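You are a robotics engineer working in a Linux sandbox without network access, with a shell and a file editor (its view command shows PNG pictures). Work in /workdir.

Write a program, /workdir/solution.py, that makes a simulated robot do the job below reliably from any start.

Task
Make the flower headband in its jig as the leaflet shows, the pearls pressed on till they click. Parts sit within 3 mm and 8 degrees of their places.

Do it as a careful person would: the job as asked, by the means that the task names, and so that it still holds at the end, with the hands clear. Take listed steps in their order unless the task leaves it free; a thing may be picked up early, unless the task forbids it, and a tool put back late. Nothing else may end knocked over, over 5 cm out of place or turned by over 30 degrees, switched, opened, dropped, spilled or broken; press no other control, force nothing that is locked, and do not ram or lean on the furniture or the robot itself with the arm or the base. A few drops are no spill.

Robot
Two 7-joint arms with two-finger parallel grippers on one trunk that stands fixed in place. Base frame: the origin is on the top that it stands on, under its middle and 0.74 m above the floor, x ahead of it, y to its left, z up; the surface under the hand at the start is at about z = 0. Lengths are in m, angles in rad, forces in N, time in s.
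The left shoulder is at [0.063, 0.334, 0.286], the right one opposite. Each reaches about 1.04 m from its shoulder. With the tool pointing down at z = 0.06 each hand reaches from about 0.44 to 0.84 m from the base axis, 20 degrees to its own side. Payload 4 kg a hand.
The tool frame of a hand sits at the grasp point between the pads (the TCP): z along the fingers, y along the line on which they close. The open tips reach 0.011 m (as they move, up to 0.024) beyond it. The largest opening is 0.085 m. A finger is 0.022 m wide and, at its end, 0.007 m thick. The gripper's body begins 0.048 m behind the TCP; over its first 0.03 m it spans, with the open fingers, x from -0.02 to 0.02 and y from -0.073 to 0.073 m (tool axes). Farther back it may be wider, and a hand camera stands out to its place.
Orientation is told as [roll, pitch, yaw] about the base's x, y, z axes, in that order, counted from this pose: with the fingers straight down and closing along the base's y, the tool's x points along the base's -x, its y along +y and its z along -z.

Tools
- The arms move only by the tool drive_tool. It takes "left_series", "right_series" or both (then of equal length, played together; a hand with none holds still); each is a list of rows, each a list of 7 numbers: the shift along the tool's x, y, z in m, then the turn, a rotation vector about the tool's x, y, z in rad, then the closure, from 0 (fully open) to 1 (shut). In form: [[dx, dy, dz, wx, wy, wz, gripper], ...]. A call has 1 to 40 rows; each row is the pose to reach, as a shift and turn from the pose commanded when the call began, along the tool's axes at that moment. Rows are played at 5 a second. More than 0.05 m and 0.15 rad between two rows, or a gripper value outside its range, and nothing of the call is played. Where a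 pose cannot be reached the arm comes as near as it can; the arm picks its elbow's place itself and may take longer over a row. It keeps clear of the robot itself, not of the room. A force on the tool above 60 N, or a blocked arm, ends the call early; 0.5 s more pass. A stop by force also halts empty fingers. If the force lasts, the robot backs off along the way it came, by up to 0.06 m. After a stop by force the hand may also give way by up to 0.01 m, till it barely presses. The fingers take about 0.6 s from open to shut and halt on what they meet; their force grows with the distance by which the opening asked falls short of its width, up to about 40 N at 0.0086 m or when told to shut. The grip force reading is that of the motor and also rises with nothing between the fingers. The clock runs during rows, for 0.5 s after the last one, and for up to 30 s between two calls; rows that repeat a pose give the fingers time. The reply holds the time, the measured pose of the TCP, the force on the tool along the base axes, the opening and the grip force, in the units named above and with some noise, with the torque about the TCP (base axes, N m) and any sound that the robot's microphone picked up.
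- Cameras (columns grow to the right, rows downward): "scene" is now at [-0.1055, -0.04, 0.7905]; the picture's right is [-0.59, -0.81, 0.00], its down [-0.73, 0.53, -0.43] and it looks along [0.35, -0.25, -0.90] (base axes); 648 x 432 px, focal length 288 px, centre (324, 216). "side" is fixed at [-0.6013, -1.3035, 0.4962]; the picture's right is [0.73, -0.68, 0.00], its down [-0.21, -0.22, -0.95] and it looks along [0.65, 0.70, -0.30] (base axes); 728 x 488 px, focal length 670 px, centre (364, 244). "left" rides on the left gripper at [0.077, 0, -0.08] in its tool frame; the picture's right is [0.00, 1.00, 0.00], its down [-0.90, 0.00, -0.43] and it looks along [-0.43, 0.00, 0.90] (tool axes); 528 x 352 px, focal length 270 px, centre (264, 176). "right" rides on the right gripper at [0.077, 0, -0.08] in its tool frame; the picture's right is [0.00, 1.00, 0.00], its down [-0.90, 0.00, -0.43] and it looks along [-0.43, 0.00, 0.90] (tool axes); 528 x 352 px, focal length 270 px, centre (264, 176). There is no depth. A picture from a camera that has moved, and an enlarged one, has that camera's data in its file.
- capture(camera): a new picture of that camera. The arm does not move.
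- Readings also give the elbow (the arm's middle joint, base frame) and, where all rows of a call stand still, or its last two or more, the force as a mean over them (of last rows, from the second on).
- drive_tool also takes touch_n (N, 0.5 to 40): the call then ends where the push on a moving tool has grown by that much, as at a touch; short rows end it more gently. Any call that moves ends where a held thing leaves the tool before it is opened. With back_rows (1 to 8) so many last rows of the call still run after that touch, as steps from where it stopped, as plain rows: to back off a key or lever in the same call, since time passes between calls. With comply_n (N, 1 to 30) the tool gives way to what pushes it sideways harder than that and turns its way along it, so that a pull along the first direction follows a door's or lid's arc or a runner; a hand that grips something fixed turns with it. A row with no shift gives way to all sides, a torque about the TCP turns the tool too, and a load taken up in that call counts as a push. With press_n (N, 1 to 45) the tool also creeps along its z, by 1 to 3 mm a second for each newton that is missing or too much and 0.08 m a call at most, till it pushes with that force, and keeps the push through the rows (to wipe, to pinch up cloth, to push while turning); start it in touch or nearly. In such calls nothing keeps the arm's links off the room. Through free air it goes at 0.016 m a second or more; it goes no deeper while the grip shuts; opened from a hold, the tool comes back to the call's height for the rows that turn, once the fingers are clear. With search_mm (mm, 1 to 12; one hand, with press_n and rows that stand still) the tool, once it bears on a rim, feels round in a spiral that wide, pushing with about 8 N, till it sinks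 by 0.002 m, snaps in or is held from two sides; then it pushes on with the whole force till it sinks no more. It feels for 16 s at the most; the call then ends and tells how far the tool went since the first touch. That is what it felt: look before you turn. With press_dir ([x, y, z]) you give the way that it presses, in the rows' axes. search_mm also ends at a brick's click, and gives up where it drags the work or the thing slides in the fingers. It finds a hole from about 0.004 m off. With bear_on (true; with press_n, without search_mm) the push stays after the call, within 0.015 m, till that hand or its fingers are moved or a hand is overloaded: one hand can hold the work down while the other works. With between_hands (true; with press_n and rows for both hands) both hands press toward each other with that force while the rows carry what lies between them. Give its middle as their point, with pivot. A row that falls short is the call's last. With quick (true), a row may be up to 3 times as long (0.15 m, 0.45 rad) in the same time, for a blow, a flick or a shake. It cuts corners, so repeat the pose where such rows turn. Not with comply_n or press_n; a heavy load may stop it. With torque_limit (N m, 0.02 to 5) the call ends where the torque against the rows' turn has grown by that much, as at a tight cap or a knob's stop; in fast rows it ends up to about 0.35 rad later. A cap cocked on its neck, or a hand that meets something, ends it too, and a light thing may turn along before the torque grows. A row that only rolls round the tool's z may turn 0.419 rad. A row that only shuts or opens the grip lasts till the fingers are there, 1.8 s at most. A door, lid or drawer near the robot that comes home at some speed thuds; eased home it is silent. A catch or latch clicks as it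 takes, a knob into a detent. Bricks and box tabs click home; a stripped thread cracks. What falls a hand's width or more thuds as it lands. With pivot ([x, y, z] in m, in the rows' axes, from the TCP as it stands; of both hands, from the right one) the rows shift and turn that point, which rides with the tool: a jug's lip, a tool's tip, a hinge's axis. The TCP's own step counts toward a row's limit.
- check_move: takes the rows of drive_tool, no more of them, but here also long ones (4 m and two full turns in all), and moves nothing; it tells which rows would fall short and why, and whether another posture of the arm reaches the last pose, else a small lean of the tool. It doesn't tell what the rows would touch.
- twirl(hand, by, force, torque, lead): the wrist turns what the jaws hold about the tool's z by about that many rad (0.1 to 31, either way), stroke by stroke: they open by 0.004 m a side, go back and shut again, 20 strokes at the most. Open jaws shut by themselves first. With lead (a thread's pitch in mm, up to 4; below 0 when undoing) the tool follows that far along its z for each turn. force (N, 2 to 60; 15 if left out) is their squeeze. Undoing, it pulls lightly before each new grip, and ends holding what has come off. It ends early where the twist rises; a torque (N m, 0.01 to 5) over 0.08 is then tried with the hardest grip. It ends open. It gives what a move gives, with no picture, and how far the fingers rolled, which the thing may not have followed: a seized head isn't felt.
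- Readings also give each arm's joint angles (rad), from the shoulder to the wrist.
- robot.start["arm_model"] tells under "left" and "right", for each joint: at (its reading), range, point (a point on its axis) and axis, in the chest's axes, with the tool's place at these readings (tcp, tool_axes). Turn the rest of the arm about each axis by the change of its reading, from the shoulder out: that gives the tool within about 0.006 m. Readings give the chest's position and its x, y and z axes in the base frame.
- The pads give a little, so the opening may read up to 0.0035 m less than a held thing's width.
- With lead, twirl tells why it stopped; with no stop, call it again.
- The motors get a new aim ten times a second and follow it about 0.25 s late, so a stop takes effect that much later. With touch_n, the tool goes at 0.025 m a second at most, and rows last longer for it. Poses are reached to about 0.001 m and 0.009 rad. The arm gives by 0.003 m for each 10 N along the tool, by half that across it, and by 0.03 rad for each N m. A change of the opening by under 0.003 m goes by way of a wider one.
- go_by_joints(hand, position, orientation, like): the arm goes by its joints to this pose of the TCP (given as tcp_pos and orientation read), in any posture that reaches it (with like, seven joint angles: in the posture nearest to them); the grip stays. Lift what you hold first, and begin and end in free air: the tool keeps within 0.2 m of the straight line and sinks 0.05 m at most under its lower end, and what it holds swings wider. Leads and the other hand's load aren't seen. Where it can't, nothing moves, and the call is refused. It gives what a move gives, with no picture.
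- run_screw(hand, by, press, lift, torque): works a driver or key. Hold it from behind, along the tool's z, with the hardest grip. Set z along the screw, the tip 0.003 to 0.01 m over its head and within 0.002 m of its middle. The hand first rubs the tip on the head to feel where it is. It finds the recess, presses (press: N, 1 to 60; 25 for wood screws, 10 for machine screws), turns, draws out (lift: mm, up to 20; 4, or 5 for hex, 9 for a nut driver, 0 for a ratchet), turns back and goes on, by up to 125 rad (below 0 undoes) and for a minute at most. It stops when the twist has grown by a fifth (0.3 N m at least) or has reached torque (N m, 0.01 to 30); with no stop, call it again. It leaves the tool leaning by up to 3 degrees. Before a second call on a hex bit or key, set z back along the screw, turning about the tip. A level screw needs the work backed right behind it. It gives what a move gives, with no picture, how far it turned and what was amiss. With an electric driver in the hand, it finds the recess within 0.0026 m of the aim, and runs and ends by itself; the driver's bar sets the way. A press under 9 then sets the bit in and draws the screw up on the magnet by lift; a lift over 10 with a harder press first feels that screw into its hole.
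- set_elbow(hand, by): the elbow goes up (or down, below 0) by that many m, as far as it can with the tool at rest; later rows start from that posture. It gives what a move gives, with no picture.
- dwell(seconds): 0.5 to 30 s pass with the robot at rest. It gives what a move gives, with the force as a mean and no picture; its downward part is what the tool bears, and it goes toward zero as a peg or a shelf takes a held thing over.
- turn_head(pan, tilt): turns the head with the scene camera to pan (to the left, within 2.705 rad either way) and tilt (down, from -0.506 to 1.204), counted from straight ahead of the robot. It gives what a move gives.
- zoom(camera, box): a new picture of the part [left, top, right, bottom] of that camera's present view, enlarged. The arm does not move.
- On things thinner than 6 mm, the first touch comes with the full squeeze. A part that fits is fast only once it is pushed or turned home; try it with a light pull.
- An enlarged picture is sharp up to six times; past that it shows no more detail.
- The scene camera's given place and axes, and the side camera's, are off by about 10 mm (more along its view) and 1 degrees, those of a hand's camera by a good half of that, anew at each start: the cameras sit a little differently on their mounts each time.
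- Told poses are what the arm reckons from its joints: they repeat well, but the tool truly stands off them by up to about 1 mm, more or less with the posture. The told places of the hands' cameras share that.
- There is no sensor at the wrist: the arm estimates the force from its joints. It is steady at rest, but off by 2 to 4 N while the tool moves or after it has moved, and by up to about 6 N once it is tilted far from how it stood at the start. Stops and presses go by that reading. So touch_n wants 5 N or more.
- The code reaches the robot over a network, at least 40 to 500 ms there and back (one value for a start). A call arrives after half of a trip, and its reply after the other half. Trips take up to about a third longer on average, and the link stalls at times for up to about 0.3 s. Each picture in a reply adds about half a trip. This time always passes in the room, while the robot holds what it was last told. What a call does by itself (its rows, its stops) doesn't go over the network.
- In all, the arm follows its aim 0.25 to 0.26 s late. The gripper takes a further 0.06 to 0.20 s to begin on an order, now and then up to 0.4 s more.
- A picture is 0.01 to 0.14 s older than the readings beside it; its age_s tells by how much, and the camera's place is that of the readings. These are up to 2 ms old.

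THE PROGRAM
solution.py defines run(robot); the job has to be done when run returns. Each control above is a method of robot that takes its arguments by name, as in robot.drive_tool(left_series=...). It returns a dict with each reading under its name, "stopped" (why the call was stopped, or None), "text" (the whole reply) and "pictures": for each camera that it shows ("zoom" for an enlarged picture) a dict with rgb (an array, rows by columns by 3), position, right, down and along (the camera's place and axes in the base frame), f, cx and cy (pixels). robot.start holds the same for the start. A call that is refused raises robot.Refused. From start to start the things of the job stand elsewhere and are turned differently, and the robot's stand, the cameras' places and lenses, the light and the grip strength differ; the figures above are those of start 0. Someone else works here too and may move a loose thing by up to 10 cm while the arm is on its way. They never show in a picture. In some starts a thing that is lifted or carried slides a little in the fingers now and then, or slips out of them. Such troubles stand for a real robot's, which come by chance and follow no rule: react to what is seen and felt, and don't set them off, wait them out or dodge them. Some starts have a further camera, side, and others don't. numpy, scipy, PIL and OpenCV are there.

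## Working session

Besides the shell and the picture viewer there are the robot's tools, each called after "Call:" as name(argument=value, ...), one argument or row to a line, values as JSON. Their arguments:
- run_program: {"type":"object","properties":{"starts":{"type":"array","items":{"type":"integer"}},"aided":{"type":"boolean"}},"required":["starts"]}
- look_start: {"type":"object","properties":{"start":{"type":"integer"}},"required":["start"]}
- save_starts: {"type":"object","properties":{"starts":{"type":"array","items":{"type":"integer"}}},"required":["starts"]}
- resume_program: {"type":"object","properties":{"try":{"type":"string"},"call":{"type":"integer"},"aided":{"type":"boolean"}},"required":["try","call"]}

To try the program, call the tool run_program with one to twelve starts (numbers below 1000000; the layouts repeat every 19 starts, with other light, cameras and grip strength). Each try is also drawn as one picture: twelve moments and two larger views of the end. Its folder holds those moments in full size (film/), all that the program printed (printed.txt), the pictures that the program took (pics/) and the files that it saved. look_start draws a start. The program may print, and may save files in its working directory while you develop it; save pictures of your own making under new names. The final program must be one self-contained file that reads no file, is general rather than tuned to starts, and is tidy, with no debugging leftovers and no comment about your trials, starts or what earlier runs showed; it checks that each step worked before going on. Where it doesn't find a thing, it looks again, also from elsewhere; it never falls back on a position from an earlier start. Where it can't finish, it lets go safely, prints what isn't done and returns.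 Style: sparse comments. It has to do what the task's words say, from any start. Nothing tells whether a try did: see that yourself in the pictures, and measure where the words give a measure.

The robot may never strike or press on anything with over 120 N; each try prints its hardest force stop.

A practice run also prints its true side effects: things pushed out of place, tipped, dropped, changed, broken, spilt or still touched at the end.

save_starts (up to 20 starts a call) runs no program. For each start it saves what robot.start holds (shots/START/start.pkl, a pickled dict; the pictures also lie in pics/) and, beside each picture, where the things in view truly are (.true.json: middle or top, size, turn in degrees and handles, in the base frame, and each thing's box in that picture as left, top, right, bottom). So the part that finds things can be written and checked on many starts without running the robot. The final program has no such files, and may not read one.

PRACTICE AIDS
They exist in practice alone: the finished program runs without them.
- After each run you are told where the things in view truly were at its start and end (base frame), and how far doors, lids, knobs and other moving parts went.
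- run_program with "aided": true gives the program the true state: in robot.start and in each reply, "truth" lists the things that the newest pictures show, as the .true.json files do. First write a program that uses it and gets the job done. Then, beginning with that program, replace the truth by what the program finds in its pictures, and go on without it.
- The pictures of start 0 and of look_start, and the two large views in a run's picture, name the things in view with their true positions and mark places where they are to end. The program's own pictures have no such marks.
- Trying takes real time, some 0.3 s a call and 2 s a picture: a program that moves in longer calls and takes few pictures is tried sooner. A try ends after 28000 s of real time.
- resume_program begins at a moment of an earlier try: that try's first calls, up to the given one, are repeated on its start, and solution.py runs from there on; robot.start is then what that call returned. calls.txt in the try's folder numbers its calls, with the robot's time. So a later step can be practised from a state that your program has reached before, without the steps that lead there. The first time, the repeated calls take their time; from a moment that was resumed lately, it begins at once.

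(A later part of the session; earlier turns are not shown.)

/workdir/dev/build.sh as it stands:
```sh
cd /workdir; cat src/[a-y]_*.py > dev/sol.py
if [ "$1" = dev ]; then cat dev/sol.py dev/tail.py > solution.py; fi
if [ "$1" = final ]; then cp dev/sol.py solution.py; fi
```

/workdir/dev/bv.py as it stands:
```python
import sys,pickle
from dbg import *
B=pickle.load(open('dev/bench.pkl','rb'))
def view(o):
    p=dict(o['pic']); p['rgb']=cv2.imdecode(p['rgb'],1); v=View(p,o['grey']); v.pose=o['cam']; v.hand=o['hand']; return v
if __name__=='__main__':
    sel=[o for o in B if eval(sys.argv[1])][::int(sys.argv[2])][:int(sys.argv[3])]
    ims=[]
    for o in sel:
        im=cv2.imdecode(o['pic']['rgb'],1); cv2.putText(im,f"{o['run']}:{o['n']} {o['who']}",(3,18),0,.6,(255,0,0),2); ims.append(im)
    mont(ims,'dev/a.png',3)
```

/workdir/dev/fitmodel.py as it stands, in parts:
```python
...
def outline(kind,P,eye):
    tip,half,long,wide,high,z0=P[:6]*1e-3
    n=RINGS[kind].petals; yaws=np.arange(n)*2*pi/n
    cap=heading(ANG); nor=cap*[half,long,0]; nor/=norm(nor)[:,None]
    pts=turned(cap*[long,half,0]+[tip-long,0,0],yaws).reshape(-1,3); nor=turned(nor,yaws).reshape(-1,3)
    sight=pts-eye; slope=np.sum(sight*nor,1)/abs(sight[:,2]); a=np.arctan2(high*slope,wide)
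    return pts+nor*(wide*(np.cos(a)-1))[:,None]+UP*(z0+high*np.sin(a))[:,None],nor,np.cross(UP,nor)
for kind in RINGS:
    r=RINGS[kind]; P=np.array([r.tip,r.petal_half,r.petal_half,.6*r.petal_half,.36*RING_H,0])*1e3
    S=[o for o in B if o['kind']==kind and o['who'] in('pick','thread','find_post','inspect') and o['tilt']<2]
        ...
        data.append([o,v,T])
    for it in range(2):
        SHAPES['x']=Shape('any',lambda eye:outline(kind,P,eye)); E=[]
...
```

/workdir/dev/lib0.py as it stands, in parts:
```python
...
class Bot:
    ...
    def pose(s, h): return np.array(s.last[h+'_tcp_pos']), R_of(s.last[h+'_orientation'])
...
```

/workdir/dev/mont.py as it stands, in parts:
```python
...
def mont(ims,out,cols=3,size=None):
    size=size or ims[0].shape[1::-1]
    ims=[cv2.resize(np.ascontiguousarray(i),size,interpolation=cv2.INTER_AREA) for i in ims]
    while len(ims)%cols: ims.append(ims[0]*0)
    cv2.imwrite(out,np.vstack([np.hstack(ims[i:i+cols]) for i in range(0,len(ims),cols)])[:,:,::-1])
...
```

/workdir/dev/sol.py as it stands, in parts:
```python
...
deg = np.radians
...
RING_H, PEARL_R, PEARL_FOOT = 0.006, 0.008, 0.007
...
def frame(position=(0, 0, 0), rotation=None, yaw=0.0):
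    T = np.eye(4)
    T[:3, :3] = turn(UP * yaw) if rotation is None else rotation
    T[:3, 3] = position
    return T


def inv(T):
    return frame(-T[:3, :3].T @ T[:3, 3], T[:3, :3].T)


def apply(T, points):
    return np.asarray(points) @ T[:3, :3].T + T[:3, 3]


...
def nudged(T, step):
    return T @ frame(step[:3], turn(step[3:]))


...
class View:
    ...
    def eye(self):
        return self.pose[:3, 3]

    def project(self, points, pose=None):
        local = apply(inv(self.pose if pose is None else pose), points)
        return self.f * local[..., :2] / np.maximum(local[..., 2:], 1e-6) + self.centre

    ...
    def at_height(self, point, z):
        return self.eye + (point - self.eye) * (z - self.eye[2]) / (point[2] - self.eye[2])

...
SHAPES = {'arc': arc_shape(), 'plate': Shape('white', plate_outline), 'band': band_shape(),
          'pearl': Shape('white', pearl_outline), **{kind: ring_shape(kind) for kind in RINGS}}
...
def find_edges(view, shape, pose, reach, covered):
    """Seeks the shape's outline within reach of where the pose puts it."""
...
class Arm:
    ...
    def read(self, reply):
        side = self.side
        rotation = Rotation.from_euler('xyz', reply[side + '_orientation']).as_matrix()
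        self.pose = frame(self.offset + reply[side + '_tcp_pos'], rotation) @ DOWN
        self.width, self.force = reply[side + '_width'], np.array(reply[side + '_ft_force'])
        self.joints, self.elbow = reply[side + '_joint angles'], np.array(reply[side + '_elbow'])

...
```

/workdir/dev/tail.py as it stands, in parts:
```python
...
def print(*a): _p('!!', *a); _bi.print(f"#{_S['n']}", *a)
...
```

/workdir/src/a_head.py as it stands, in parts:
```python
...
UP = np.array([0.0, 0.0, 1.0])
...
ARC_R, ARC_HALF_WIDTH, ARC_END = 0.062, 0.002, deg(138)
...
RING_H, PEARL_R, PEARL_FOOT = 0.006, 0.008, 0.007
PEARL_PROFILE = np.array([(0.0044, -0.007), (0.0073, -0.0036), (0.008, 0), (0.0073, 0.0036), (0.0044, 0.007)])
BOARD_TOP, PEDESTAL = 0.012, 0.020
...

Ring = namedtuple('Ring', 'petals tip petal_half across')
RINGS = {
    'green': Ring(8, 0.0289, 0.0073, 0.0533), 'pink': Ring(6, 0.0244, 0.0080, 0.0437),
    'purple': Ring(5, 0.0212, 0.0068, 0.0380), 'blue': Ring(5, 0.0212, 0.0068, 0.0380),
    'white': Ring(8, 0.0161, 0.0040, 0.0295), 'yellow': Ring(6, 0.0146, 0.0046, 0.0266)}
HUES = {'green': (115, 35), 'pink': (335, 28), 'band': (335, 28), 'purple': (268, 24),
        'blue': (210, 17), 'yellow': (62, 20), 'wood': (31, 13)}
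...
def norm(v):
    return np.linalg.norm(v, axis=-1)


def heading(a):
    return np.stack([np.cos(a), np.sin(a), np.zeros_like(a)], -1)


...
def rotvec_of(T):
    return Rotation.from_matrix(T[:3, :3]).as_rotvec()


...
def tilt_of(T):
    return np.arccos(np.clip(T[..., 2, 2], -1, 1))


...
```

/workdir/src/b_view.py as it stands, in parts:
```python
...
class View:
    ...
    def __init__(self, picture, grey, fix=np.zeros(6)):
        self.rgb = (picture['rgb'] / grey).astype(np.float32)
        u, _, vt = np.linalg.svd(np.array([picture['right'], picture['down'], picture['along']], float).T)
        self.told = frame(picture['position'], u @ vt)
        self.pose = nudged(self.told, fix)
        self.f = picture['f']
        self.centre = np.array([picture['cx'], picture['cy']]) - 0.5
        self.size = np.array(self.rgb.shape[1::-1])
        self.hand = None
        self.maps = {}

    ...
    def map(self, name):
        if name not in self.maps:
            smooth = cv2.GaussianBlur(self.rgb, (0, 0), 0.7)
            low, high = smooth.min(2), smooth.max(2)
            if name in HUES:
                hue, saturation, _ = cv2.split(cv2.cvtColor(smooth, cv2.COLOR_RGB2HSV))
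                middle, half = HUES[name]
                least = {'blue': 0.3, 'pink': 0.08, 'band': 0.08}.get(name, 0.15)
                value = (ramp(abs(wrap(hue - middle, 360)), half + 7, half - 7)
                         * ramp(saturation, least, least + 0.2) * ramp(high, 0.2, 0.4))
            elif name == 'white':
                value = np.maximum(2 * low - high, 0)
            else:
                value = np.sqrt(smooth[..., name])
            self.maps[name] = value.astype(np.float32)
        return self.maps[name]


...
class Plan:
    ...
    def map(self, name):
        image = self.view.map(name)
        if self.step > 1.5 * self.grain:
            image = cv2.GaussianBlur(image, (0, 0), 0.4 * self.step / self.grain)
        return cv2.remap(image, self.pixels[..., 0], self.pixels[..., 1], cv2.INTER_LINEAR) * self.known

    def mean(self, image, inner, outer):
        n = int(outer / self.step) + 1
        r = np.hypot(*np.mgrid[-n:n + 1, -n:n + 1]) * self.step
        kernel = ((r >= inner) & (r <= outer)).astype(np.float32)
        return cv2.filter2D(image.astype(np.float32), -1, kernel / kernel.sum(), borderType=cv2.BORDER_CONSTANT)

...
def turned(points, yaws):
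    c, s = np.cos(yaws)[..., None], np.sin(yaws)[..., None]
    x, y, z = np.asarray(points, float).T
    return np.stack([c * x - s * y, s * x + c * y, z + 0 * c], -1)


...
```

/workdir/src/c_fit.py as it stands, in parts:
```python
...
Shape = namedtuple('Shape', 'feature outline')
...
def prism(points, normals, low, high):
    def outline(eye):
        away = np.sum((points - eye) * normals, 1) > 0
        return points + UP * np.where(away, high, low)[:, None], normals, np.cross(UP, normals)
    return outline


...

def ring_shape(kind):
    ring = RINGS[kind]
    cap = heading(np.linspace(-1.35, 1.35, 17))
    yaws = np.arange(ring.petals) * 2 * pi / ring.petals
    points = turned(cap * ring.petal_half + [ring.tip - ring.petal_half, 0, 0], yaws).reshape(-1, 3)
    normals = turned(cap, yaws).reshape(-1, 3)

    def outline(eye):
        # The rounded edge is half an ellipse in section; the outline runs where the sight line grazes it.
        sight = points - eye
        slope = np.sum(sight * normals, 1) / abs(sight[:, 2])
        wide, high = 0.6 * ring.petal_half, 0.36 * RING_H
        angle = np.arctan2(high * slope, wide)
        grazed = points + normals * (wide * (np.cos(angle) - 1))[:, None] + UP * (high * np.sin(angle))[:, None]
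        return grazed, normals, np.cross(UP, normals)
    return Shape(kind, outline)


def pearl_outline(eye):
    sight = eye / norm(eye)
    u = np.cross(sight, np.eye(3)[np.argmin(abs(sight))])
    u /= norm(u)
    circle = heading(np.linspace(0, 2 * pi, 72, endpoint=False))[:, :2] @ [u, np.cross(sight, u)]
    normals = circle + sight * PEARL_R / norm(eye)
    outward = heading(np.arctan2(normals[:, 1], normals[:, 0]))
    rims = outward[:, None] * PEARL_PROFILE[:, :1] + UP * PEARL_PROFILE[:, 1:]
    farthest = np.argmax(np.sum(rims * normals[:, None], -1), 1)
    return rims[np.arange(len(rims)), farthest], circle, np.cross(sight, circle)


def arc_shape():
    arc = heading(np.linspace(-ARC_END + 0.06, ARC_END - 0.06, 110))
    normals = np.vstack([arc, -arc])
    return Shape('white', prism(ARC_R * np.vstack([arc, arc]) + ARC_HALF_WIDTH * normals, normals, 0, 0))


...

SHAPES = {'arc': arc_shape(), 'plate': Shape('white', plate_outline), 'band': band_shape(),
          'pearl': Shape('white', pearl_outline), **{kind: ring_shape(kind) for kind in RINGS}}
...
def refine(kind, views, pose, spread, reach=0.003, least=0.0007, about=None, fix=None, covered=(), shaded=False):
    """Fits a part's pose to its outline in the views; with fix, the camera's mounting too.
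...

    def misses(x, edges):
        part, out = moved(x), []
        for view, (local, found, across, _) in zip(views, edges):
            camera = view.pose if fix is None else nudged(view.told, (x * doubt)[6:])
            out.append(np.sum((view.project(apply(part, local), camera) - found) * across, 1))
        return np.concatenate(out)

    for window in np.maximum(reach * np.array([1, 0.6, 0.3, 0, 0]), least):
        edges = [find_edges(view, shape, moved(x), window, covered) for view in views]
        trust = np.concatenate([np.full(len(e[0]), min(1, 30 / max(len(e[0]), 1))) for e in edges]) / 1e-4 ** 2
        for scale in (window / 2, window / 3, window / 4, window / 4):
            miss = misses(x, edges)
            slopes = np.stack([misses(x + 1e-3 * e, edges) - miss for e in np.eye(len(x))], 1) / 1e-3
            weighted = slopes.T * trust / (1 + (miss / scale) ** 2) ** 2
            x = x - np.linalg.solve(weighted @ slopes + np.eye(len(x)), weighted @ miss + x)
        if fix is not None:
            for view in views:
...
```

```bash
cd /workdir && sed -i 's/tip,half,long,wide,high,z0=P\[:6\]\*1e-3/tip,half,long,wide,high,z0=P[:6]*1e-3; wide=high=0.0027/; s/for it in range(2)/for it in range(3)/; s/P=np.array(\[r.tip,r.petal_half,r.petal_half/P=np.array([r.tip,.9*r.petal_half,.62*r.petal_half/' dev/fitmodel.py && sed -i 's/np.r_\[least_squares(lambda p:res(np.r_\[p,0\]),P\[:5\],loss=.cauchy.,f_scale=.15).x,0\]/np.r_[least_squares(lambda p:res(np.r_[p,0,0,0]),P[:3],loss="cauchy",f_scale=.15).x,0,0,0]/' dev/fitmodel.py && time python3 dev/fitmodel.py | grep -v angle
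```

```text
green 42 / 42 [28.93  6.54  5.16  0.    0.    0.  ] 0.126->0.084
green 42 / 42 [28.93  6.55  5.21  0.    0.    0.  ] 0.084->0.084
green 42 / 42 [28.93  6.55  5.21  0.    0.    0.  ] 0.084->0.084
pink 32 / 36 [24.12  6.98  4.53  0.    0.    0.  ] 0.219->0.071
pink 36 / 36 [24.11  6.96  4.49  0.    0.    0.  ] 0.076->0.074
pink 36 / 36 [24.11  6.96  4.49  0.    0.    0.  ] 0.075->0.075
purple 46 / 46 [21.06  6.06  3.86  0.    0.    0.  ] 0.088->0.067
purple 46 / 46 [21.06  6.05  3.86  0.    0.    0.  ] 0.067->0.067
purple 46 / 46 [21.06  6.05  3.86  0.    0.    0.  ] 0.067->0.067
blue 41 / 41 [21.03  6.03  3.88  0.    0.    0.  ] 0.108->0.069
blue 41 / 41 [21.03  6.03  3.89  0.    0.    0.  ] 0.070->0.069
blue 41 / 41 [21.03  6.03  3.89  0.    0.    0.  ] 0.069->0.069
white 36 / 36 [16.09  3.67  2.83  0.    0.    0.  ] 0.069->0.060
white 36 / 36 [16.09  3.73  2.97  0.    0.    0.  ] 0.061->0.061
white 36 / 36 [16.09  3.74  2.99  0.    0.    0.  ] 0.060->0.061
yellow 82 / 82 [14.52  4.19  2.72  0.    0.    0.  ] 0.071->0.062
yellow 82 / 82 [14.52  4.2   2.74  0.    0.    0.  ] 0.062->0.062
yellow 82 / 82 [14.52  4.2   2.74  0.    0.    0.  ] 0.062->0.062
real	0m59.504s
user	0m55.808s
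sys	0m0.791s
```

```bash
cd /workdir && python3 - <<'E'
import re
def sub(f,a,b):
    s=open(f).read(); assert s.count(a)==1,(f,a,s.count(a)); open(f,'w').write(s.replace(a,b))
sub('src/a_head.py',"""Ring = namedtuple('Ring', 'petals tip petal_half across')
RINGS = {
    'green': Ring(8, 0.0289, 0.0073, 0.0533), 'pink': Ring(6, 0.0244, 0.0080, 0.0437),
    'purple': Ring(5, 0.0212, 0.0068, 0.0380), 'blue': Ring(5, 0.0212, 0.0068, 0.0380),
    'white': Ring(8, 0.0161, 0.0040, 0.0295), 'yellow': Ring(6, 0.0146, 0.0046, 0.0266)}
""","""# A petal ends in half an ellipse, cap; across is the ring's width between the fingers.
Ring = namedtuple('Ring', 'petals tip cap across')
RINGS = {
    'green': Ring(8, 0.0289, (0.0052, 0.0066), 0.0533), 'pink': Ring(6, 0.0241, (0.0045, 0.0070), 0.0437),
    'purple': Ring(5, 0.0211, (0.0039, 0.0060), 0.0380), 'blue': Ring(5, 0.0211, (0.0039, 0.0060), 0.0380),
    'white': Ring(8, 0.0161, (0.0030, 0.0037), 0.0295), 'yellow': Ring(6, 0.0145, (0.0027, 0.0042), 0.0266)}
""")
s=open('src/c_fit.py').read()
a=s.index('def ring_shape'); b=s.index('def pearl_outline')
s=s[:a]+'''def ring_shape(kind):
    ring = RINGS[kind]
    (long, wide), half = ring.cap, heading(np.linspace(-1.35, 1.35, 17))
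    yaws = np.arange(ring.petals) * 2 * pi / ring.petals
    points = turned(half * [long, wide, 0] + [ring.tip - long, 0, 0], yaws).reshape(-1, 3)
    normals = turned(half * [wide, long, 0], yaws).reshape(-1, 3)
    normals /= norm(normals)[:, None]

    def outline(eye):
        # The outline runs where the sight line grazes the rounded edge.
        sight = points - eye
        angle = np.arctan2(np.sum(sight * normals, 1), abs(sight[:, 2]))[:, None]
        return points + 0.45 * RING_H * (normals * (np.cos(angle) - 1) + UP * np.sin(angle)), normals, np.cross(UP, normals)
    return Shape(kind, outline)


'''+s[b:]
s=s.replace("return Shape('white', prism(ARC_R","return Shape('light', prism(ARC_R").replace("Shape('white', plate_outline)","Shape('light', plate_outline)")
s=s.replace("""    for window in np.maximum(reach * np.array([1, 0.6, 0.3, 0, 0]), least):
        edges =""","""    for window in np.maximum(reach * np.array([1, 0.6, 0.3, 0, 0]), least * np.array([2, 2, 2, 1.6, 1])):
        # A part's own colour tells its outline from others; any change of colour places it more exactly.
        if window < 2 * least and shape.feature != 'light':
            shape = shape._replace(feature='any')
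        edges =""")
open('src/c_fit.py','w').write(s)
sub('src/b_view.py',"        self.rgb = (picture['rgb'] / grey).astype(np.float32)\n",
"""        balance = np.stack([np.interp(np.arange(256), [0, level, 255], [0, 1, 255 / grey.mean()]) for level in grey], 1)
        self.rgb = balance.astype(np.float32)[picture['rgb'], [0, 1, 2]]
""")
sub('src/b_view.py',"""            else:
                value = np.sqrt(smooth[..., name])""","""            elif name == 'light':
                value = smooth.mean(2)
            else:
                value = np.sqrt(smooth[..., name])""")
E
sh dev/build.sh
cat > dev/b1.py <<'E'
from bv import *
from collections import defaultdict
from multiprocessing import Pool
def job(o):
    v=view(o); kind=o['kind']; t=.1*(kind!='pearl')
    f=refine(kind,[v],o['pose'],[.005,.005,.008,t,t,t],.003,covered=o['k'].get('covered',()),shaded=o['who'] not in('inspect',))
    R=f.pose[:3,2]; away=f.pose[:3,3]-v.eye; away[2]=0; away/=norm(away)
    return [(f.pose[2,3]-o['truth'][2])*1e3,np.degrees(R@away),np.degrees(tilt_of(f.pose)),f.share]
S=[o for o in B if o['tilt']<2 and eval(sys.argv[1])]
with Pool(8) as p: R=p.map(job,S)
G=defaultdict(list)
for o,r in zip(S,R): G[o['kind'],o['who']].append(r)
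for k in sorted(G):
    a=np.array(G[k]); print(k,len(a),'dz med %.1f sd %.1f max %.1f'%(np.median(a[:,0]),a[:,0].std(),abs(a[:,0]).max()),'pitch %.1f tiltmax %.1f'%(np.median(a[:,1]),a[:,2].max()),'share med %.2f min %.2f'%(np.median(a[:,3]),a[:,3].min()))
E
nproc; export OMP_NUM_THREADS=1; time python3 dev/b1.py True
```

```text
2
('band', 'find_post') 33 dz med -0.6 sd 1.2 max 3.4 pitch -0.2 tiltmax 2.9 share med 0.92 min 0.77
('band', 'in_hand') 28 dz med -0.5 sd 0.4 max 1.0 pitch -0.2 tiltmax 0.9 share med 0.86 min 0.75
('band', 'inspect') 21 dz med -0.9 sd 0.7 max 3.9 pitch -0.4 tiltmax 4.6 share med 0.77 min 0.41
('band', 'pick') 17 dz med -0.5 sd 0.3 max 1.0 pitch -0.2 tiltmax 0.6 share med 0.76 min 0.66
('band', 'seat_band') 17 dz med -0.7 sd 0.2 max 1.0 pitch -0.3 tiltmax 0.7 share med 0.78 min 0.68
('blue', 'find_post') 11 dz med -0.1 sd 0.5 max 1.1 pitch 0.2 tiltmax 2.4 share med 1.00 min 0.99
('blue', 'in_hand') 19 dz med -0.7 sd 0.4 max 1.6 pitch 0.4 tiltmax 1.9 share med 0.98 min 0.89
('blue', 'inspect') 10 dz med -0.6 sd 0.3 max 1.2 pitch 0.5 tiltmax 1.2 share med 1.00 min 1.00
('blue', 'pick') 10 dz med -0.5 sd 0.4 max 1.6 pitch 0.0 tiltmax 0.6 share med 1.00 min 1.00
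('blue', 'thread') 10 dz med 0.1 sd 0.4 max 0.8 pitch -0.1 tiltmax 1.5 share med 1.00 min 1.00
('green', 'find_post') 9 dz med -0.1 sd 0.3 max 0.5 pitch 0.1 tiltmax 1.6 share med 0.96 min 0.83
('green', 'in_hand') 22 dz med -0.5 sd 0.4 max 1.3 pitch 0.7 tiltmax 1.6 share med 0.99 min 0.95
('green', 'inspect') 11 dz med -0.1 sd 0.3 max 1.0 pitch 0.1 tiltmax 1.4 share med 1.00 min 0.99
('green', 'pick') 11 dz med 0.1 sd 0.3 max 0.8 pitch 0.2 tiltmax 0.9 share med 1.00 min 0.98
('green', 'thread') 11 dz med 0.1 sd 0.2 max 0.4 pitch -0.4 tiltmax 1.0 share med 0.99 min 0.97
('pearl', 'in_hand') 49 dz med 0.5 sd 0.7 max 2.1 pitch -0.0 tiltmax 0.6 share med 0.93 min 0.79
('pearl', 'inspect') 28 dz med 4.1 sd 0.5 max 5.2 pitch -0.0 tiltmax 0.0 share med 1.00 min 0.96
('pearl', 'pick') 28 dz med 3.0 sd 0.4 max 4.7 pitch 0.0 tiltmax 0.0 share med 1.00 min 0.96
('pearl', 'thread') 26 dz med 3.9 sd 0.4 max 4.7 pitch 0.0 tiltmax 0.0 share med 0.94 min 0.76
('pink', 'find_post') 9 dz med 0.1 sd 0.2 max 0.5 pitch 0.1 tiltmax 1.0 share med 0.98 min 0.96
('pink', 'in_hand') 17 dz med -0.6 sd 0.4 max 1.0 pitch 0.2 tiltmax 2.0 share med 0.96 min 0.85
('pink', 'inspect') 9 dz med 0.1 sd 0.5 max 0.9 pitch 0.5 tiltmax 1.4 share med 1.00 min 0.94
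('pink', 'pick') 9 dz med -0.2 sd 0.3 max 0.7 pitch 0.3 tiltmax 0.9 share med 1.00 min 0.96
('pink', 'thread') 9 dz med 0.1 sd 0.2 max 0.7 pitch 0.2 tiltmax 1.0 share med 1.00 min 0.99
('purple', 'find_post') 10 dz med 0.2 sd 0.4 max 0.9 pitch 0.9 tiltmax 2.5 share med 0.99 min 0.96
('purple', 'in_hand') 23 dz med -0.6 sd 0.6 max 1.7 pitch 0.5 tiltmax 1.9 share med 0.98 min 0.86
('purple', 'inspect') 12 dz med 0.1 sd 0.3 max 0.5 pitch 0.7 tiltmax 1.6 share med 1.00 min 1.00
('purple', 'pick') 12 dz med -0.4 sd 0.4 max 1.1 pitch -0.1 tiltmax 0.6 share med 1.00 min 1.00
('purple', 'thread') 12 dz med 0.1 sd 0.4 max 0.6 pitch -0.3 tiltmax 1.0 share med 1.00 min 0.98
('white', 'find_post') 9 dz med -0.3 sd 0.3 max 0.7 pitch -0.1 tiltmax 1.6 share med 0.99 min 0.94
('white', 'in_hand') 17 dz med -0.4 sd 0.2 max 0.9 pitch -1.0 tiltmax 2.2 share med 0.93 min 0.86
('white', 'inspect') 9 dz med -0.2 sd 0.3 max 0.5 pitch 0.3 tiltmax 1.0 share med 1.00 min 1.00
('white', 'pick') 9 dz med 0.1 sd 0.2 max 0.5 pitch -0.9 tiltmax 1.3 share med 0.96 min 0.93
('white', 'thread') 9 dz med -0.0 sd 0.3 max 0.5 pitch -1.1 tiltmax 1.6 share med 0.99 min 0.96
('yellow', 'find_post') 19 dz med 0.1 sd 0.5 max 1.1 pitch -0.0 tiltmax 3.1 share med 1.00 min 0.99
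('yellow', 'in_hand') 37 dz med -0.4 sd 0.6 max 1.5 pitch 0.1 tiltmax 2.5 share med 1.00 min 0.92
('yellow', 'inspect') 21 dz med -0.4 sd 0.5 max 0.9 pitch -0.0 tiltmax 5.9 share med 1.00 min 1.00
('yellow', 'pick') 21 dz med -0.2 sd 0.5 max 1.1 pitch -0.7 tiltmax 2.3 share med 1.00 min 1.00
('yellow', 'thread') 21 dz med 0.2 sd 0.4 max 1.0 pitch -1.4 tiltmax 2.2 share med 1.00 min 1.00
real	0m43.080s
user	1m19.311s
sys	0m3.774s
```

```bash
cd /workdir && export OMP_NUM_THREADS=1; cat > dev/b2.py <<'E'
from bv import *
S=[o for o in B if o['kind']=='pearl']
ims=[]
for o in [o for o in S if o['tilt']>5][:4]+[o for o in S if o['who']=='in_hand'][:8:2]+[o for o in S if o['who']=='inspect'][:8:2]:
    v=view(o); c=v.project(o['pose'][:3,3]); r=v.f*0.012/norm(o['pose'][:3,3]-v.eye)
    M=np.array([[r/180,0,c[0]-r],[0,r/180,c[1]-r]])
    im=cv2.warpAffine(cv2.imdecode(o['pic']['rgb'],1),M,(360,360),flags=cv2.INTER_CUBIC|cv2.WARP_INVERSE_MAP)
    cv2.circle(im,(180,180),120,(255,0,0),1)
    s=o['pose'][:3,3]-v.eye
    cv2.putText(im,f"{o['run']} {o['who']} t{o['tilt']} v{np.degrees(np.arccos(-s[2]/norm(s))):.0f}",(3,18),0,.6,(255,0,0),2); ims.append(im)
mont(ims,'dev/a.png',4)
E
python3 dev/b2.py
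```

```text
(no output)
```

View /workdir/dev/a.png

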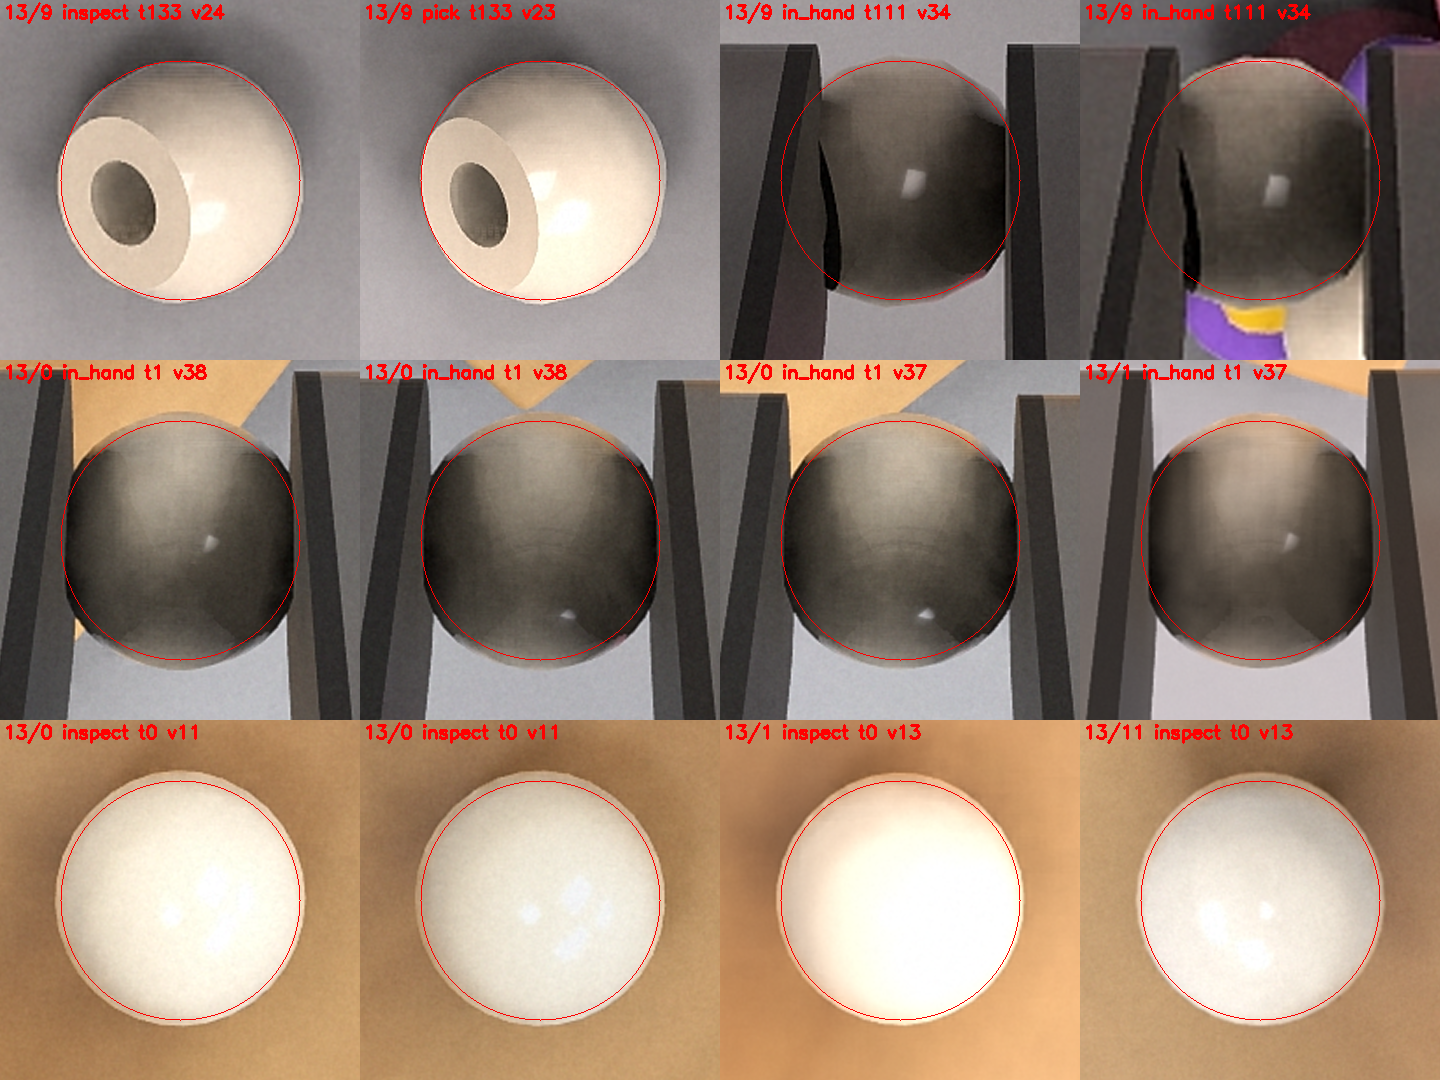

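```bash
cd /workdir && export OMP_NUM_THREADS=1; cat > dev/b3.py <<'E'
from bv import *
from collections import defaultdict
S=[o for o in B if o['kind']=='pearl' and o['tilt']<2]
def sphere(R):
    def outline(eye):
        sight = eye / norm(eye)
        u = np.cross(sight, np.eye(3)[np.argmin(abs(sight))]); u /= norm(u)
        circle = heading(np.linspace(0, 2 * pi, 72, endpoint=False))[:, :2] @ [u, np.cross(sight, u)]
        return R*(circle+sight*R/norm(eye)), circle, np.cross(sight, circle)
    return Shape('any',outline)
G=defaultdict(list); Rs=defaultdict(list)
SHAPES['x']=sphere(.0082)
for o in S:
    v=view(o)
    f=refine('x',[v],o['pose'],[.005,.005,.008,0,0,0],.002)
    G[o['who']].append([(f.pose[2,3]-o['truth'][2])*1e3,f.share,norm(f.pose[:3,3]-v.eye)*1e3,*((f.pose[:2,3]-o['truth'][:2])@(lambda a:np.array([a,[-a[1],a[0]]]).T/norm(a))((f.pose[:3,3]-v.eye)[:2])*1e3)])
    loc,found,across,_=find_edges(v,SHAPES['x'],f.pose,.0008,())
    r=-np.sum((v.project(apply(f.pose,loc))-found)*across,1)
    for z,q in zip(loc[:,2],r): Rs[o['who'],round(z*1000)].append(q*1000)
for k,a in G.items():
    a=np.array(a); print(k,np.median(a,0),a.std(0))
    print('   ',[(z,round(float(np.median(q)),2)) for (w,z),q in sorted(Rs.items()) if w==k])
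E
python3 dev/b3.py
```

```text
inspect [ -2.3    1.   204.78   0.36  -0.17] [ 0.57  0.   11.79  0.85  0.67]
    [(-5, 0.15), (-4, -0.07), (-3, 0.06), (-2, 0.03), (-1, -0.02), (0, 0.03), (1, 0.02), (2, -0.02), (3, 0.09), (4, 0.18), (5, -0.02), (6, 0.03)]
pick [  0.26   1.   176.76  -0.2   -0.47] [0.31 0.01 6.63 0.79 0.68]
    [(-4, 0.04), (-3, 0.06), (-2, -0.01), (-1, -0.16), (0, -0.09), (1, -0.1), (2, -0.13), (3, 0.03), (4, 0.07)]
in_hand [ -1.5    0.91 126.34   0.45  -0.3 ] [0.76 0.06 6.12 0.74 0.85]
    [(-5, 0.06), (-4, -0.04), (-3, -0.01), (-2, -0.02), (-1, -0.23), (0, 0.06), (1, -0.67), (2, -0.17), (3, 0.08), (4, 0.13), (5, -0.04), (6, -0.04)]
thread [  1.13   0.94 172.98  -0.55  -0.02] [0.26 0.08 6.27 0.79 0.78]
    [(-4, 0.02), (-3, 0.04), (-2, -0.02), (-1, -0.14), (0, -0.09), (1, -0.08), (2, -0.1), (3, 0.05), (4, 0.07)]
```

```bash
cd /workdir && export OMP_NUM_THREADS=1; cat > dev/b4.py <<'E'
from bv import *
from collections import defaultdict
from scipy.optimize import least_squares
S=[o for o in B if o['kind']=='pearl' and o['tilt']<2]
LAT=deg([-45,-30,-15,0,15,30,45,60])
def outline(P,eye):
    prof=np.c_[P*np.cos(LAT),P*np.sin(LAT)]*1e-3
    sight = eye / norm(eye)
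    u = np.cross(sight, np.eye(3)[np.argmin(abs(sight))]); u /= norm(u)
    circle = heading(np.linspace(0, 2 * pi, 72, endpoint=False))[:, :2] @ [u, np.cross(sight, u)]
    normals = circle + sight * PEARL_R / norm(eye)
    outward = heading(np.arctan2(normals[:, 1], normals[:, 0]))
    rims = outward[:, None] * prof[:, :1] + UP * prof[:, 1:]
    far = np.argmax(np.sum(rims * normals[:, None], -1), 1)
    return rims[np.arange(len(rims)), far], circle, np.cross(sight, circle)
P=np.full(len(LAT),8.2)
data=[]
for o in S:
    v=view(o); z=o['truth'][2]-0.0004*(o['who']=='in_hand'); xy=None
    if o['who']=='thread':
        kind='white' if z>.048 else 'yellow'; best=None
        for a in np.linspace(0,2*pi/RINGS[kind].petals,6,endpoint=False):
            f=refine(kind,[v],frame([*o['pose'][:2,3],z-.01],yaw=a),[.002,.002,0,0,0,.1],.002,covered=[(o['pose'][:3,3],.0095)],shaded=True)
            if best is None or f.share>best.share: best=f
        if best.share>.8: xy=best.pose[:2,3]
    data.append([o,v,frame(v.at_height(o['pose'][:3,3],z)),xy])
for it in range(3):
    SHAPES['x']=Shape('any',lambda eye:outline(P,eye)); E=[]
    for d in data:
        o,v,T,xy=d; f=refine('x',[v],T,[.002,.002,0,0,0,0],.0012); d[2]=T=f.pose
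        loc,found,across,_=find_edges(v,SHAPES['x'],T,.0008,()); eye=apply(inv(T),v.eye)
        allp=outline(P,eye)[0]; idx=np.array([np.argmin(norm(allp-l)) for l in loc])
        J=np.stack([np.sum((v.project(apply(nudged(T,1e-4*np.eye(6)[k]),loc))-v.project(apply(T,loc)))*across,1) for k in (0,1)],1)/1e-4
        E.append((v,T,eye,idx,found,across,J,np.linalg.pinv(J),xy))
    def res(P,show=False):
        out=[]; ex=[]
        for v,T,eye,idx,found,across,J,Ji,xy in E:
            r=np.sum((v.project(apply(T,outline(P,eye)[0][idx]))-found)*across,1); d=-Ji@r; out.append((r+J@d)*1e3)
            if xy is not None:
                a=(T[:3,3]-v.eye)[:2]; ex.append((T[:2,3]+d-xy)@a/norm(a)*1e3)
        if show: print('axis miss',np.mean(ex).round(2),np.std(ex).round(2),len(ex))
        return np.concatenate(out+[np.array(ex)*.4,np.diff(P,2)*.5])
    r0=res(P,1); P=least_squares(res,P,loss='cauchy',f_scale=.15,diff_step=1e-3).x; r1=res(P,1)
    print(P,f'{np.median(abs(r0)):.3f}->{np.median(abs(r1)):.3f}')
print(np.c_[P*np.cos(LAT),P*np.sin(LAT)].T)
E
time python3 dev/b4.py
```

```text
axis miss -0.1 0.26 26
axis miss -0.34 0.26 26
[8.05 7.83 8.09 8.11 8.19 8.48 8.32 8.15] 0.088->0.048
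axis miss -0.33 0.26 26
axis miss -0.39 0.26 26
[8.   7.76 8.05 8.07 8.23 8.54 8.36 8.19] 0.047->0.046
axis miss -0.39 0.26 26
axis miss -0.43 0.26 26
[7.96 7.73 8.01 8.04 8.25 8.57 8.4  8.24] 0.047->0.046
[[ 5.63  6.69  7.74  8.04  7.97  7.42  5.94  4.12]
 [-5.63 -3.86 -2.07  0.    2.14  4.28  5.94  7.13]]
real	0m44.277s
user	0m43.423s
sys	0m0.749s
```

```bash
cd /workdir && export OMP_NUM_THREADS=1; python3 - <<'E'
s=open('dev/b4.py').read()
s=s.replace("LAT=deg([-45,-30,-15,0,15,30,45,60])","Z=np.array([-7,-3.2,0,3.2,6.2]); LAT=Z")
s=s.replace("prof=np.c_[P*np.cos(LAT),P*np.sin(LAT)]*1e-3","prof=np.c_[P,Z]*1e-3")
s=s.replace("P=np.full(len(LAT),8.2)","P0=np.array([5.6,7.7,8.08,7.5,4.3]); P=P0.copy()")
s=s.replace("np.array(ex)*.4,np.diff(P,2)*.5]","np.full(100,np.mean(ex)*.3),(P-P0)*.2]").replace("print(np.c_[P*np.cos(LAT),P*np.sin(LAT)].T)","""
G=defaultdict(list)
for o,v,T,xy in data:
    f=refine('x',[v],T,[.005,.005,.008,0,0,0],.002); G[o['who']].append((f.pose[2,3]-T[2,3])*1e3)
for k,a in G.items(): print(k,np.median(a).round(2),np.std(a).round(2))
""")
open('dev/b4.py','w').write(s)
E
time python3 dev/b4.py
```

```text
axis miss 0.03 0.26 26
axis miss 0.12 0.26 26
[5.59 7.8  8.17 7.48 4.3 ] 0.067->0.034
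axis miss 0.12 0.25 26
axis miss 0.13 0.25 26
[5.59 7.81 8.17 7.47 4.3 ] 0.034->0.033
axis miss 0.13 0.25 26
axis miss 0.13 0.25 26
[5.59 7.81 8.17 7.47 4.3 ] 0.033->0.033
inspect -0.2 0.32
pick 0.03 0.29
in_hand -0.39 0.73
thread 0.88 0.22
real	0m34.581s
user	0m33.698s
sys	0m0.829s
```

```bash
cd /workdir && export OMP_NUM_THREADS=1; python3 - <<'E'
def sub(f,a,b):
    s=open(f).read(); assert s.count(a)==1,(f,a,s.count(a)); open(f,'w').write(s.replace(a,b))
sub('src/a_head.py',"[(0.0044, -0.007), (0.0073, -0.0036), (0.008, 0), (0.0073, 0.0036), (0.0044, 0.007)]","[(0.0056, -0.007), (0.0078, -0.0032), (0.00817, 0), (0.0075, 0.0032), (0.0043, 0.0062)]")
E
sh dev/build.sh; cat > dev/b5.py <<'E'
from bv import *
for o in B:
    if o['who']!='in_hand': continue
    v=view(o); tool=o['hand'][0]; t=.1*(o['kind']!='pearl')
    exp=o['first']
    f=refine(o['kind'],[v],o['pose'],[.005,.005,.005,t,t,t],.004,shaded=True)
    d=(o['truth']-exp[:3,3])@tool[:3,:3]*1e3; e=(f.pose[:3,3]-exp[:3,3])@tool[:3,:3]*1e3
    r=np.degrees(rotvec_of(inv(tool)@f.pose@inv(exp)@tool))
    if norm(d)>2.2 or norm(e)>1.8 or norm(r)>3.5: print(o['run'],o['n'],o['kind'],'truth',d,'fit',e,r,'tilt',o['tilt'],round(f.share,2))
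E
python3 dev/b5.py; grep -h '!!' runs/013_start*/log.txt | grep -v 'SCORE\|END' | cut -c1-60 | sort | uniq -c
```

```text
13/0 97 pearl truth [-1.01  0.12  0.04] fit [-1.33  0.06  1.46] [-0.  0.  0.] tilt 1 0.98
13/1 38 purple truth [-0.98 -0.18 -3.46] fit [-0.06  0.04 -2.83] [ 0.22  0.75 -0.18] tilt 0 0.98
13/1 39 purple truth [-1.35 -0.44 -0.14] fit [ 0.6   0.06 -0.62] [ 0.1   3.83 -0.05] tilt 2 0.95
13/1 89 pearl truth [-2.11  1.07  0.37] fit [-1.08  0.04  1.27] [0. 0. 0.] tilt 1 0.98
13/1 90 pearl truth [-2.39  0.44 -0.4 ] fit [-1.44  0.04  1.55] [-0.  0. -0.] tilt 1 0.93
13/1 98 pearl truth [-1.01  1.4  -0.18] fit [-1.72 -0.    1.84] [ 0.  0. -0.] tilt 0 0.96
13/1 106 pearl truth [-1.33  1.88 -0.06] fit [-2.13  0.03  2.58] [0. 0. 0.] tilt 1 0.88
13/11 54 yellow truth [-2.17 -0.8  -0.2 ] fit [-0.81 -0.04  1.21] [-1.11 -2.26 -0.31] tilt 1 0.99
13/2 78 pearl truth [-0.42  1.04  0.05] fit [-1.36  0.03  1.43] [ 0.  0. -0.] tilt 0 0.89
13/2 85 pearl truth [-0.07  0.05  0.02] fit [-1.02 -0.28  1.73] [-0.  0.  0.] tilt 0 0.95
13/2 93 pearl truth [-0.5   0.6  -0.09] fit [-1.35 -0.27  1.94] [-0.  0.  0.] tilt 0 0.91
13/2 94 pearl truth [-0.33  1.21 -0.02] fit [-1.54  0.    1.75] [-0.  0.  0.] tilt 1 0.89
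13/3 32 band truth [ 0.39  1.19 -1.33] fit [-1.94  0.48  0.27] [-0.03 -3.08 -1.53] tilt 3 0.74
13/3 41 band truth [-0.37  1.56 -1.34] fit [-1.87  0.27  0.36] [ 0.09 -3.12 -1.35] tilt 3 0.75
13/3 60 band truth [-0.48  1.47 -1.66] fit [-1.95  0.39  0.41] [-0.02 -3.04 -1.5 ] tilt 3 0.8
13/3 116 white truth [ 1.    0.87 -2.37] fit [ 0.03 -0.11 -1.87] [-1.43 -1.07 -0.13] tilt 1 0.95
13/3 127 pearl truth [-0.32  0.82  0.54] fit [-1.45 -0.05  1.47] [0. 0. 0.] tilt 0 0.93
13/3 136 pearl truth [ 0.28  0.88 -0.02] fit [-1.77 -0.05  1.63] [ 0. -0. -0.] tilt 1 0.97
13/4 57 purple truth [-0.82  0.7  -5.1 ] fit [-0.77  0.13 -3.55] [0.28 0.61 0.37] tilt 0 0.86
13/4 105 pearl truth [-2.11 -0.59  0.3 ] fit [-2.37  0.2   2.53] [-0.  0.  0.] tilt 1 0.86
13/4 113 pearl truth [-1.51 -0.22  0.33] fit [-1.85  0.12  1.79] [ 0. -0.  0.] tilt 2 0.92
13/4 121 pearl truth [-2.34 -0.02 -0.48] fit [-1.94  0.28  2.17] [0. 0. 0.] tilt 0 0.95
13/5 39 purple truth [ 1.59 -0.76 -0.18] fit [ 1.71 -0.44 -1.3 ] [-1.23  1.6  -1.36] tilt 1 0.92
13/5 46 purple truth [ 0.35 -0.46  2.26] fit [-0.22  0.04  2.34] [ 0.96 -0.94  0.08] tilt 1 1.0
13/5 47 purple truth [-0.09 -0.19  1.7 ] fit [-1.44  0.    2.24] [-0.44  1.11  0.  ] tilt 1 0.94
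13/5 54 purple truth [0.53 0.1  2.12] fit [-0.66 -0.11  3.02] [-0.61 -0.49 -0.05] tilt 1 1.0
13/5 55 purple truth [-0.4   0.2   2.06] fit [-1.36 -0.03  2.04] [-1.54  1.12 -0.33] tilt 1 1.0
13/5 106 pearl truth [-0.1  -0.48 -3.9 ] fit [-0.7  -0.06 -3.8 ] [ 0.  0. -0.] tilt 0 0.95
13/5 113 pearl truth [-1.49 -0.34  1.81] fit [-1.69  0.06  1.88] [0. 0. 0.] tilt 1 0.88
13/6 23 band truth [-1.98  0.42 17.66] fit [ 2.47 -0.58 18.62] [-0.34 13.14  0.55] tilt 15 0.66
13/6 25 band truth [0.41 1.48 3.6 ] fit [2.98 1.86 3.95] [-0.68  4.3  -1.33] tilt 5 0.64
13/6 66 yellow truth [ 0.13 -0.61 -2.19] fit [-0.34  0.   -0.88] [ 0.23 -0.24  0.45] tilt 1 1.0
13/6 75 yellow truth [-1.52 -0.44 -5.84] fit [-1.17  0.04 -4.59] [-0.44 -1.56 -0.33] tilt 0 1.0
13/7 47 green truth [2.67 0.27 0.49] fit [1.48 0.08 0.6 ] [-0.77  0.53  0.06] tilt 1 1.0
13/7 91 pearl truth [-0.98 -0.82 -0.1 ] fit [-1.75 -0.03  1.39] [-0.  0. -0.] tilt 0 0.93
13/7 107 pearl truth [-2.17 -0.92  0.2 ] fit [-1.26  0.    1.08] [-0. -0.  0.] tilt 1 1.0
13/9 45 green truth [-0.84 -2.37 -0.03] fit [-0.7   0.1   0.54] [-0.58  0.33 -0.23] tilt 1 1.0
13/9 52 green truth [-0.67 -0.94  1.28] fit [-0.81  0.13  1.8 ] [-0.48  0.72 -0.03] tilt 1 0.97
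13/9 53 green truth [-1.31 -2.17  1.31] fit [-1.12 -0.3   1.87] [-0.53  0.38 -0.55] tilt 1 0.98
13/9 86 pink truth [-0.17  1.57  0.34] fit [-1.29  0.22  1.71] [1.09 1.87 0.32] tilt 1 0.99
13/9 140 pearl truth [-1.84 -1.8   6.07] fit [-3.39 -1.07  8.1 ] [0. 0. 0.] tilt 111 0.95
      1 !! Stopped: no pink part was found. Not done: pink (middle),
      1 !! Stopped: row 11 steps farther than a row can; nothing mov
      1 !! Stopped: the jig and its leaflet were not found. Not done
      1 !! Stopped: the pearl part would not go on. Not done: pearl 
      7 !! band: it does not lie on the white line; trying again
      2 !! band: it no longer lies where it did; trying again
      1 !! green: it does not sit right on its post; trying again
      6 !! pearl: it no longer lies where it did; trying again
      2 !! pearl: no click; trying again
      1 !! pearl: the right hand was stopped on its way; trying agai
      2 !! purple: it does not sit right on its post; trying again
      6 !! searching
      1 !! yellow: it does not sit right on its post; trying again
```

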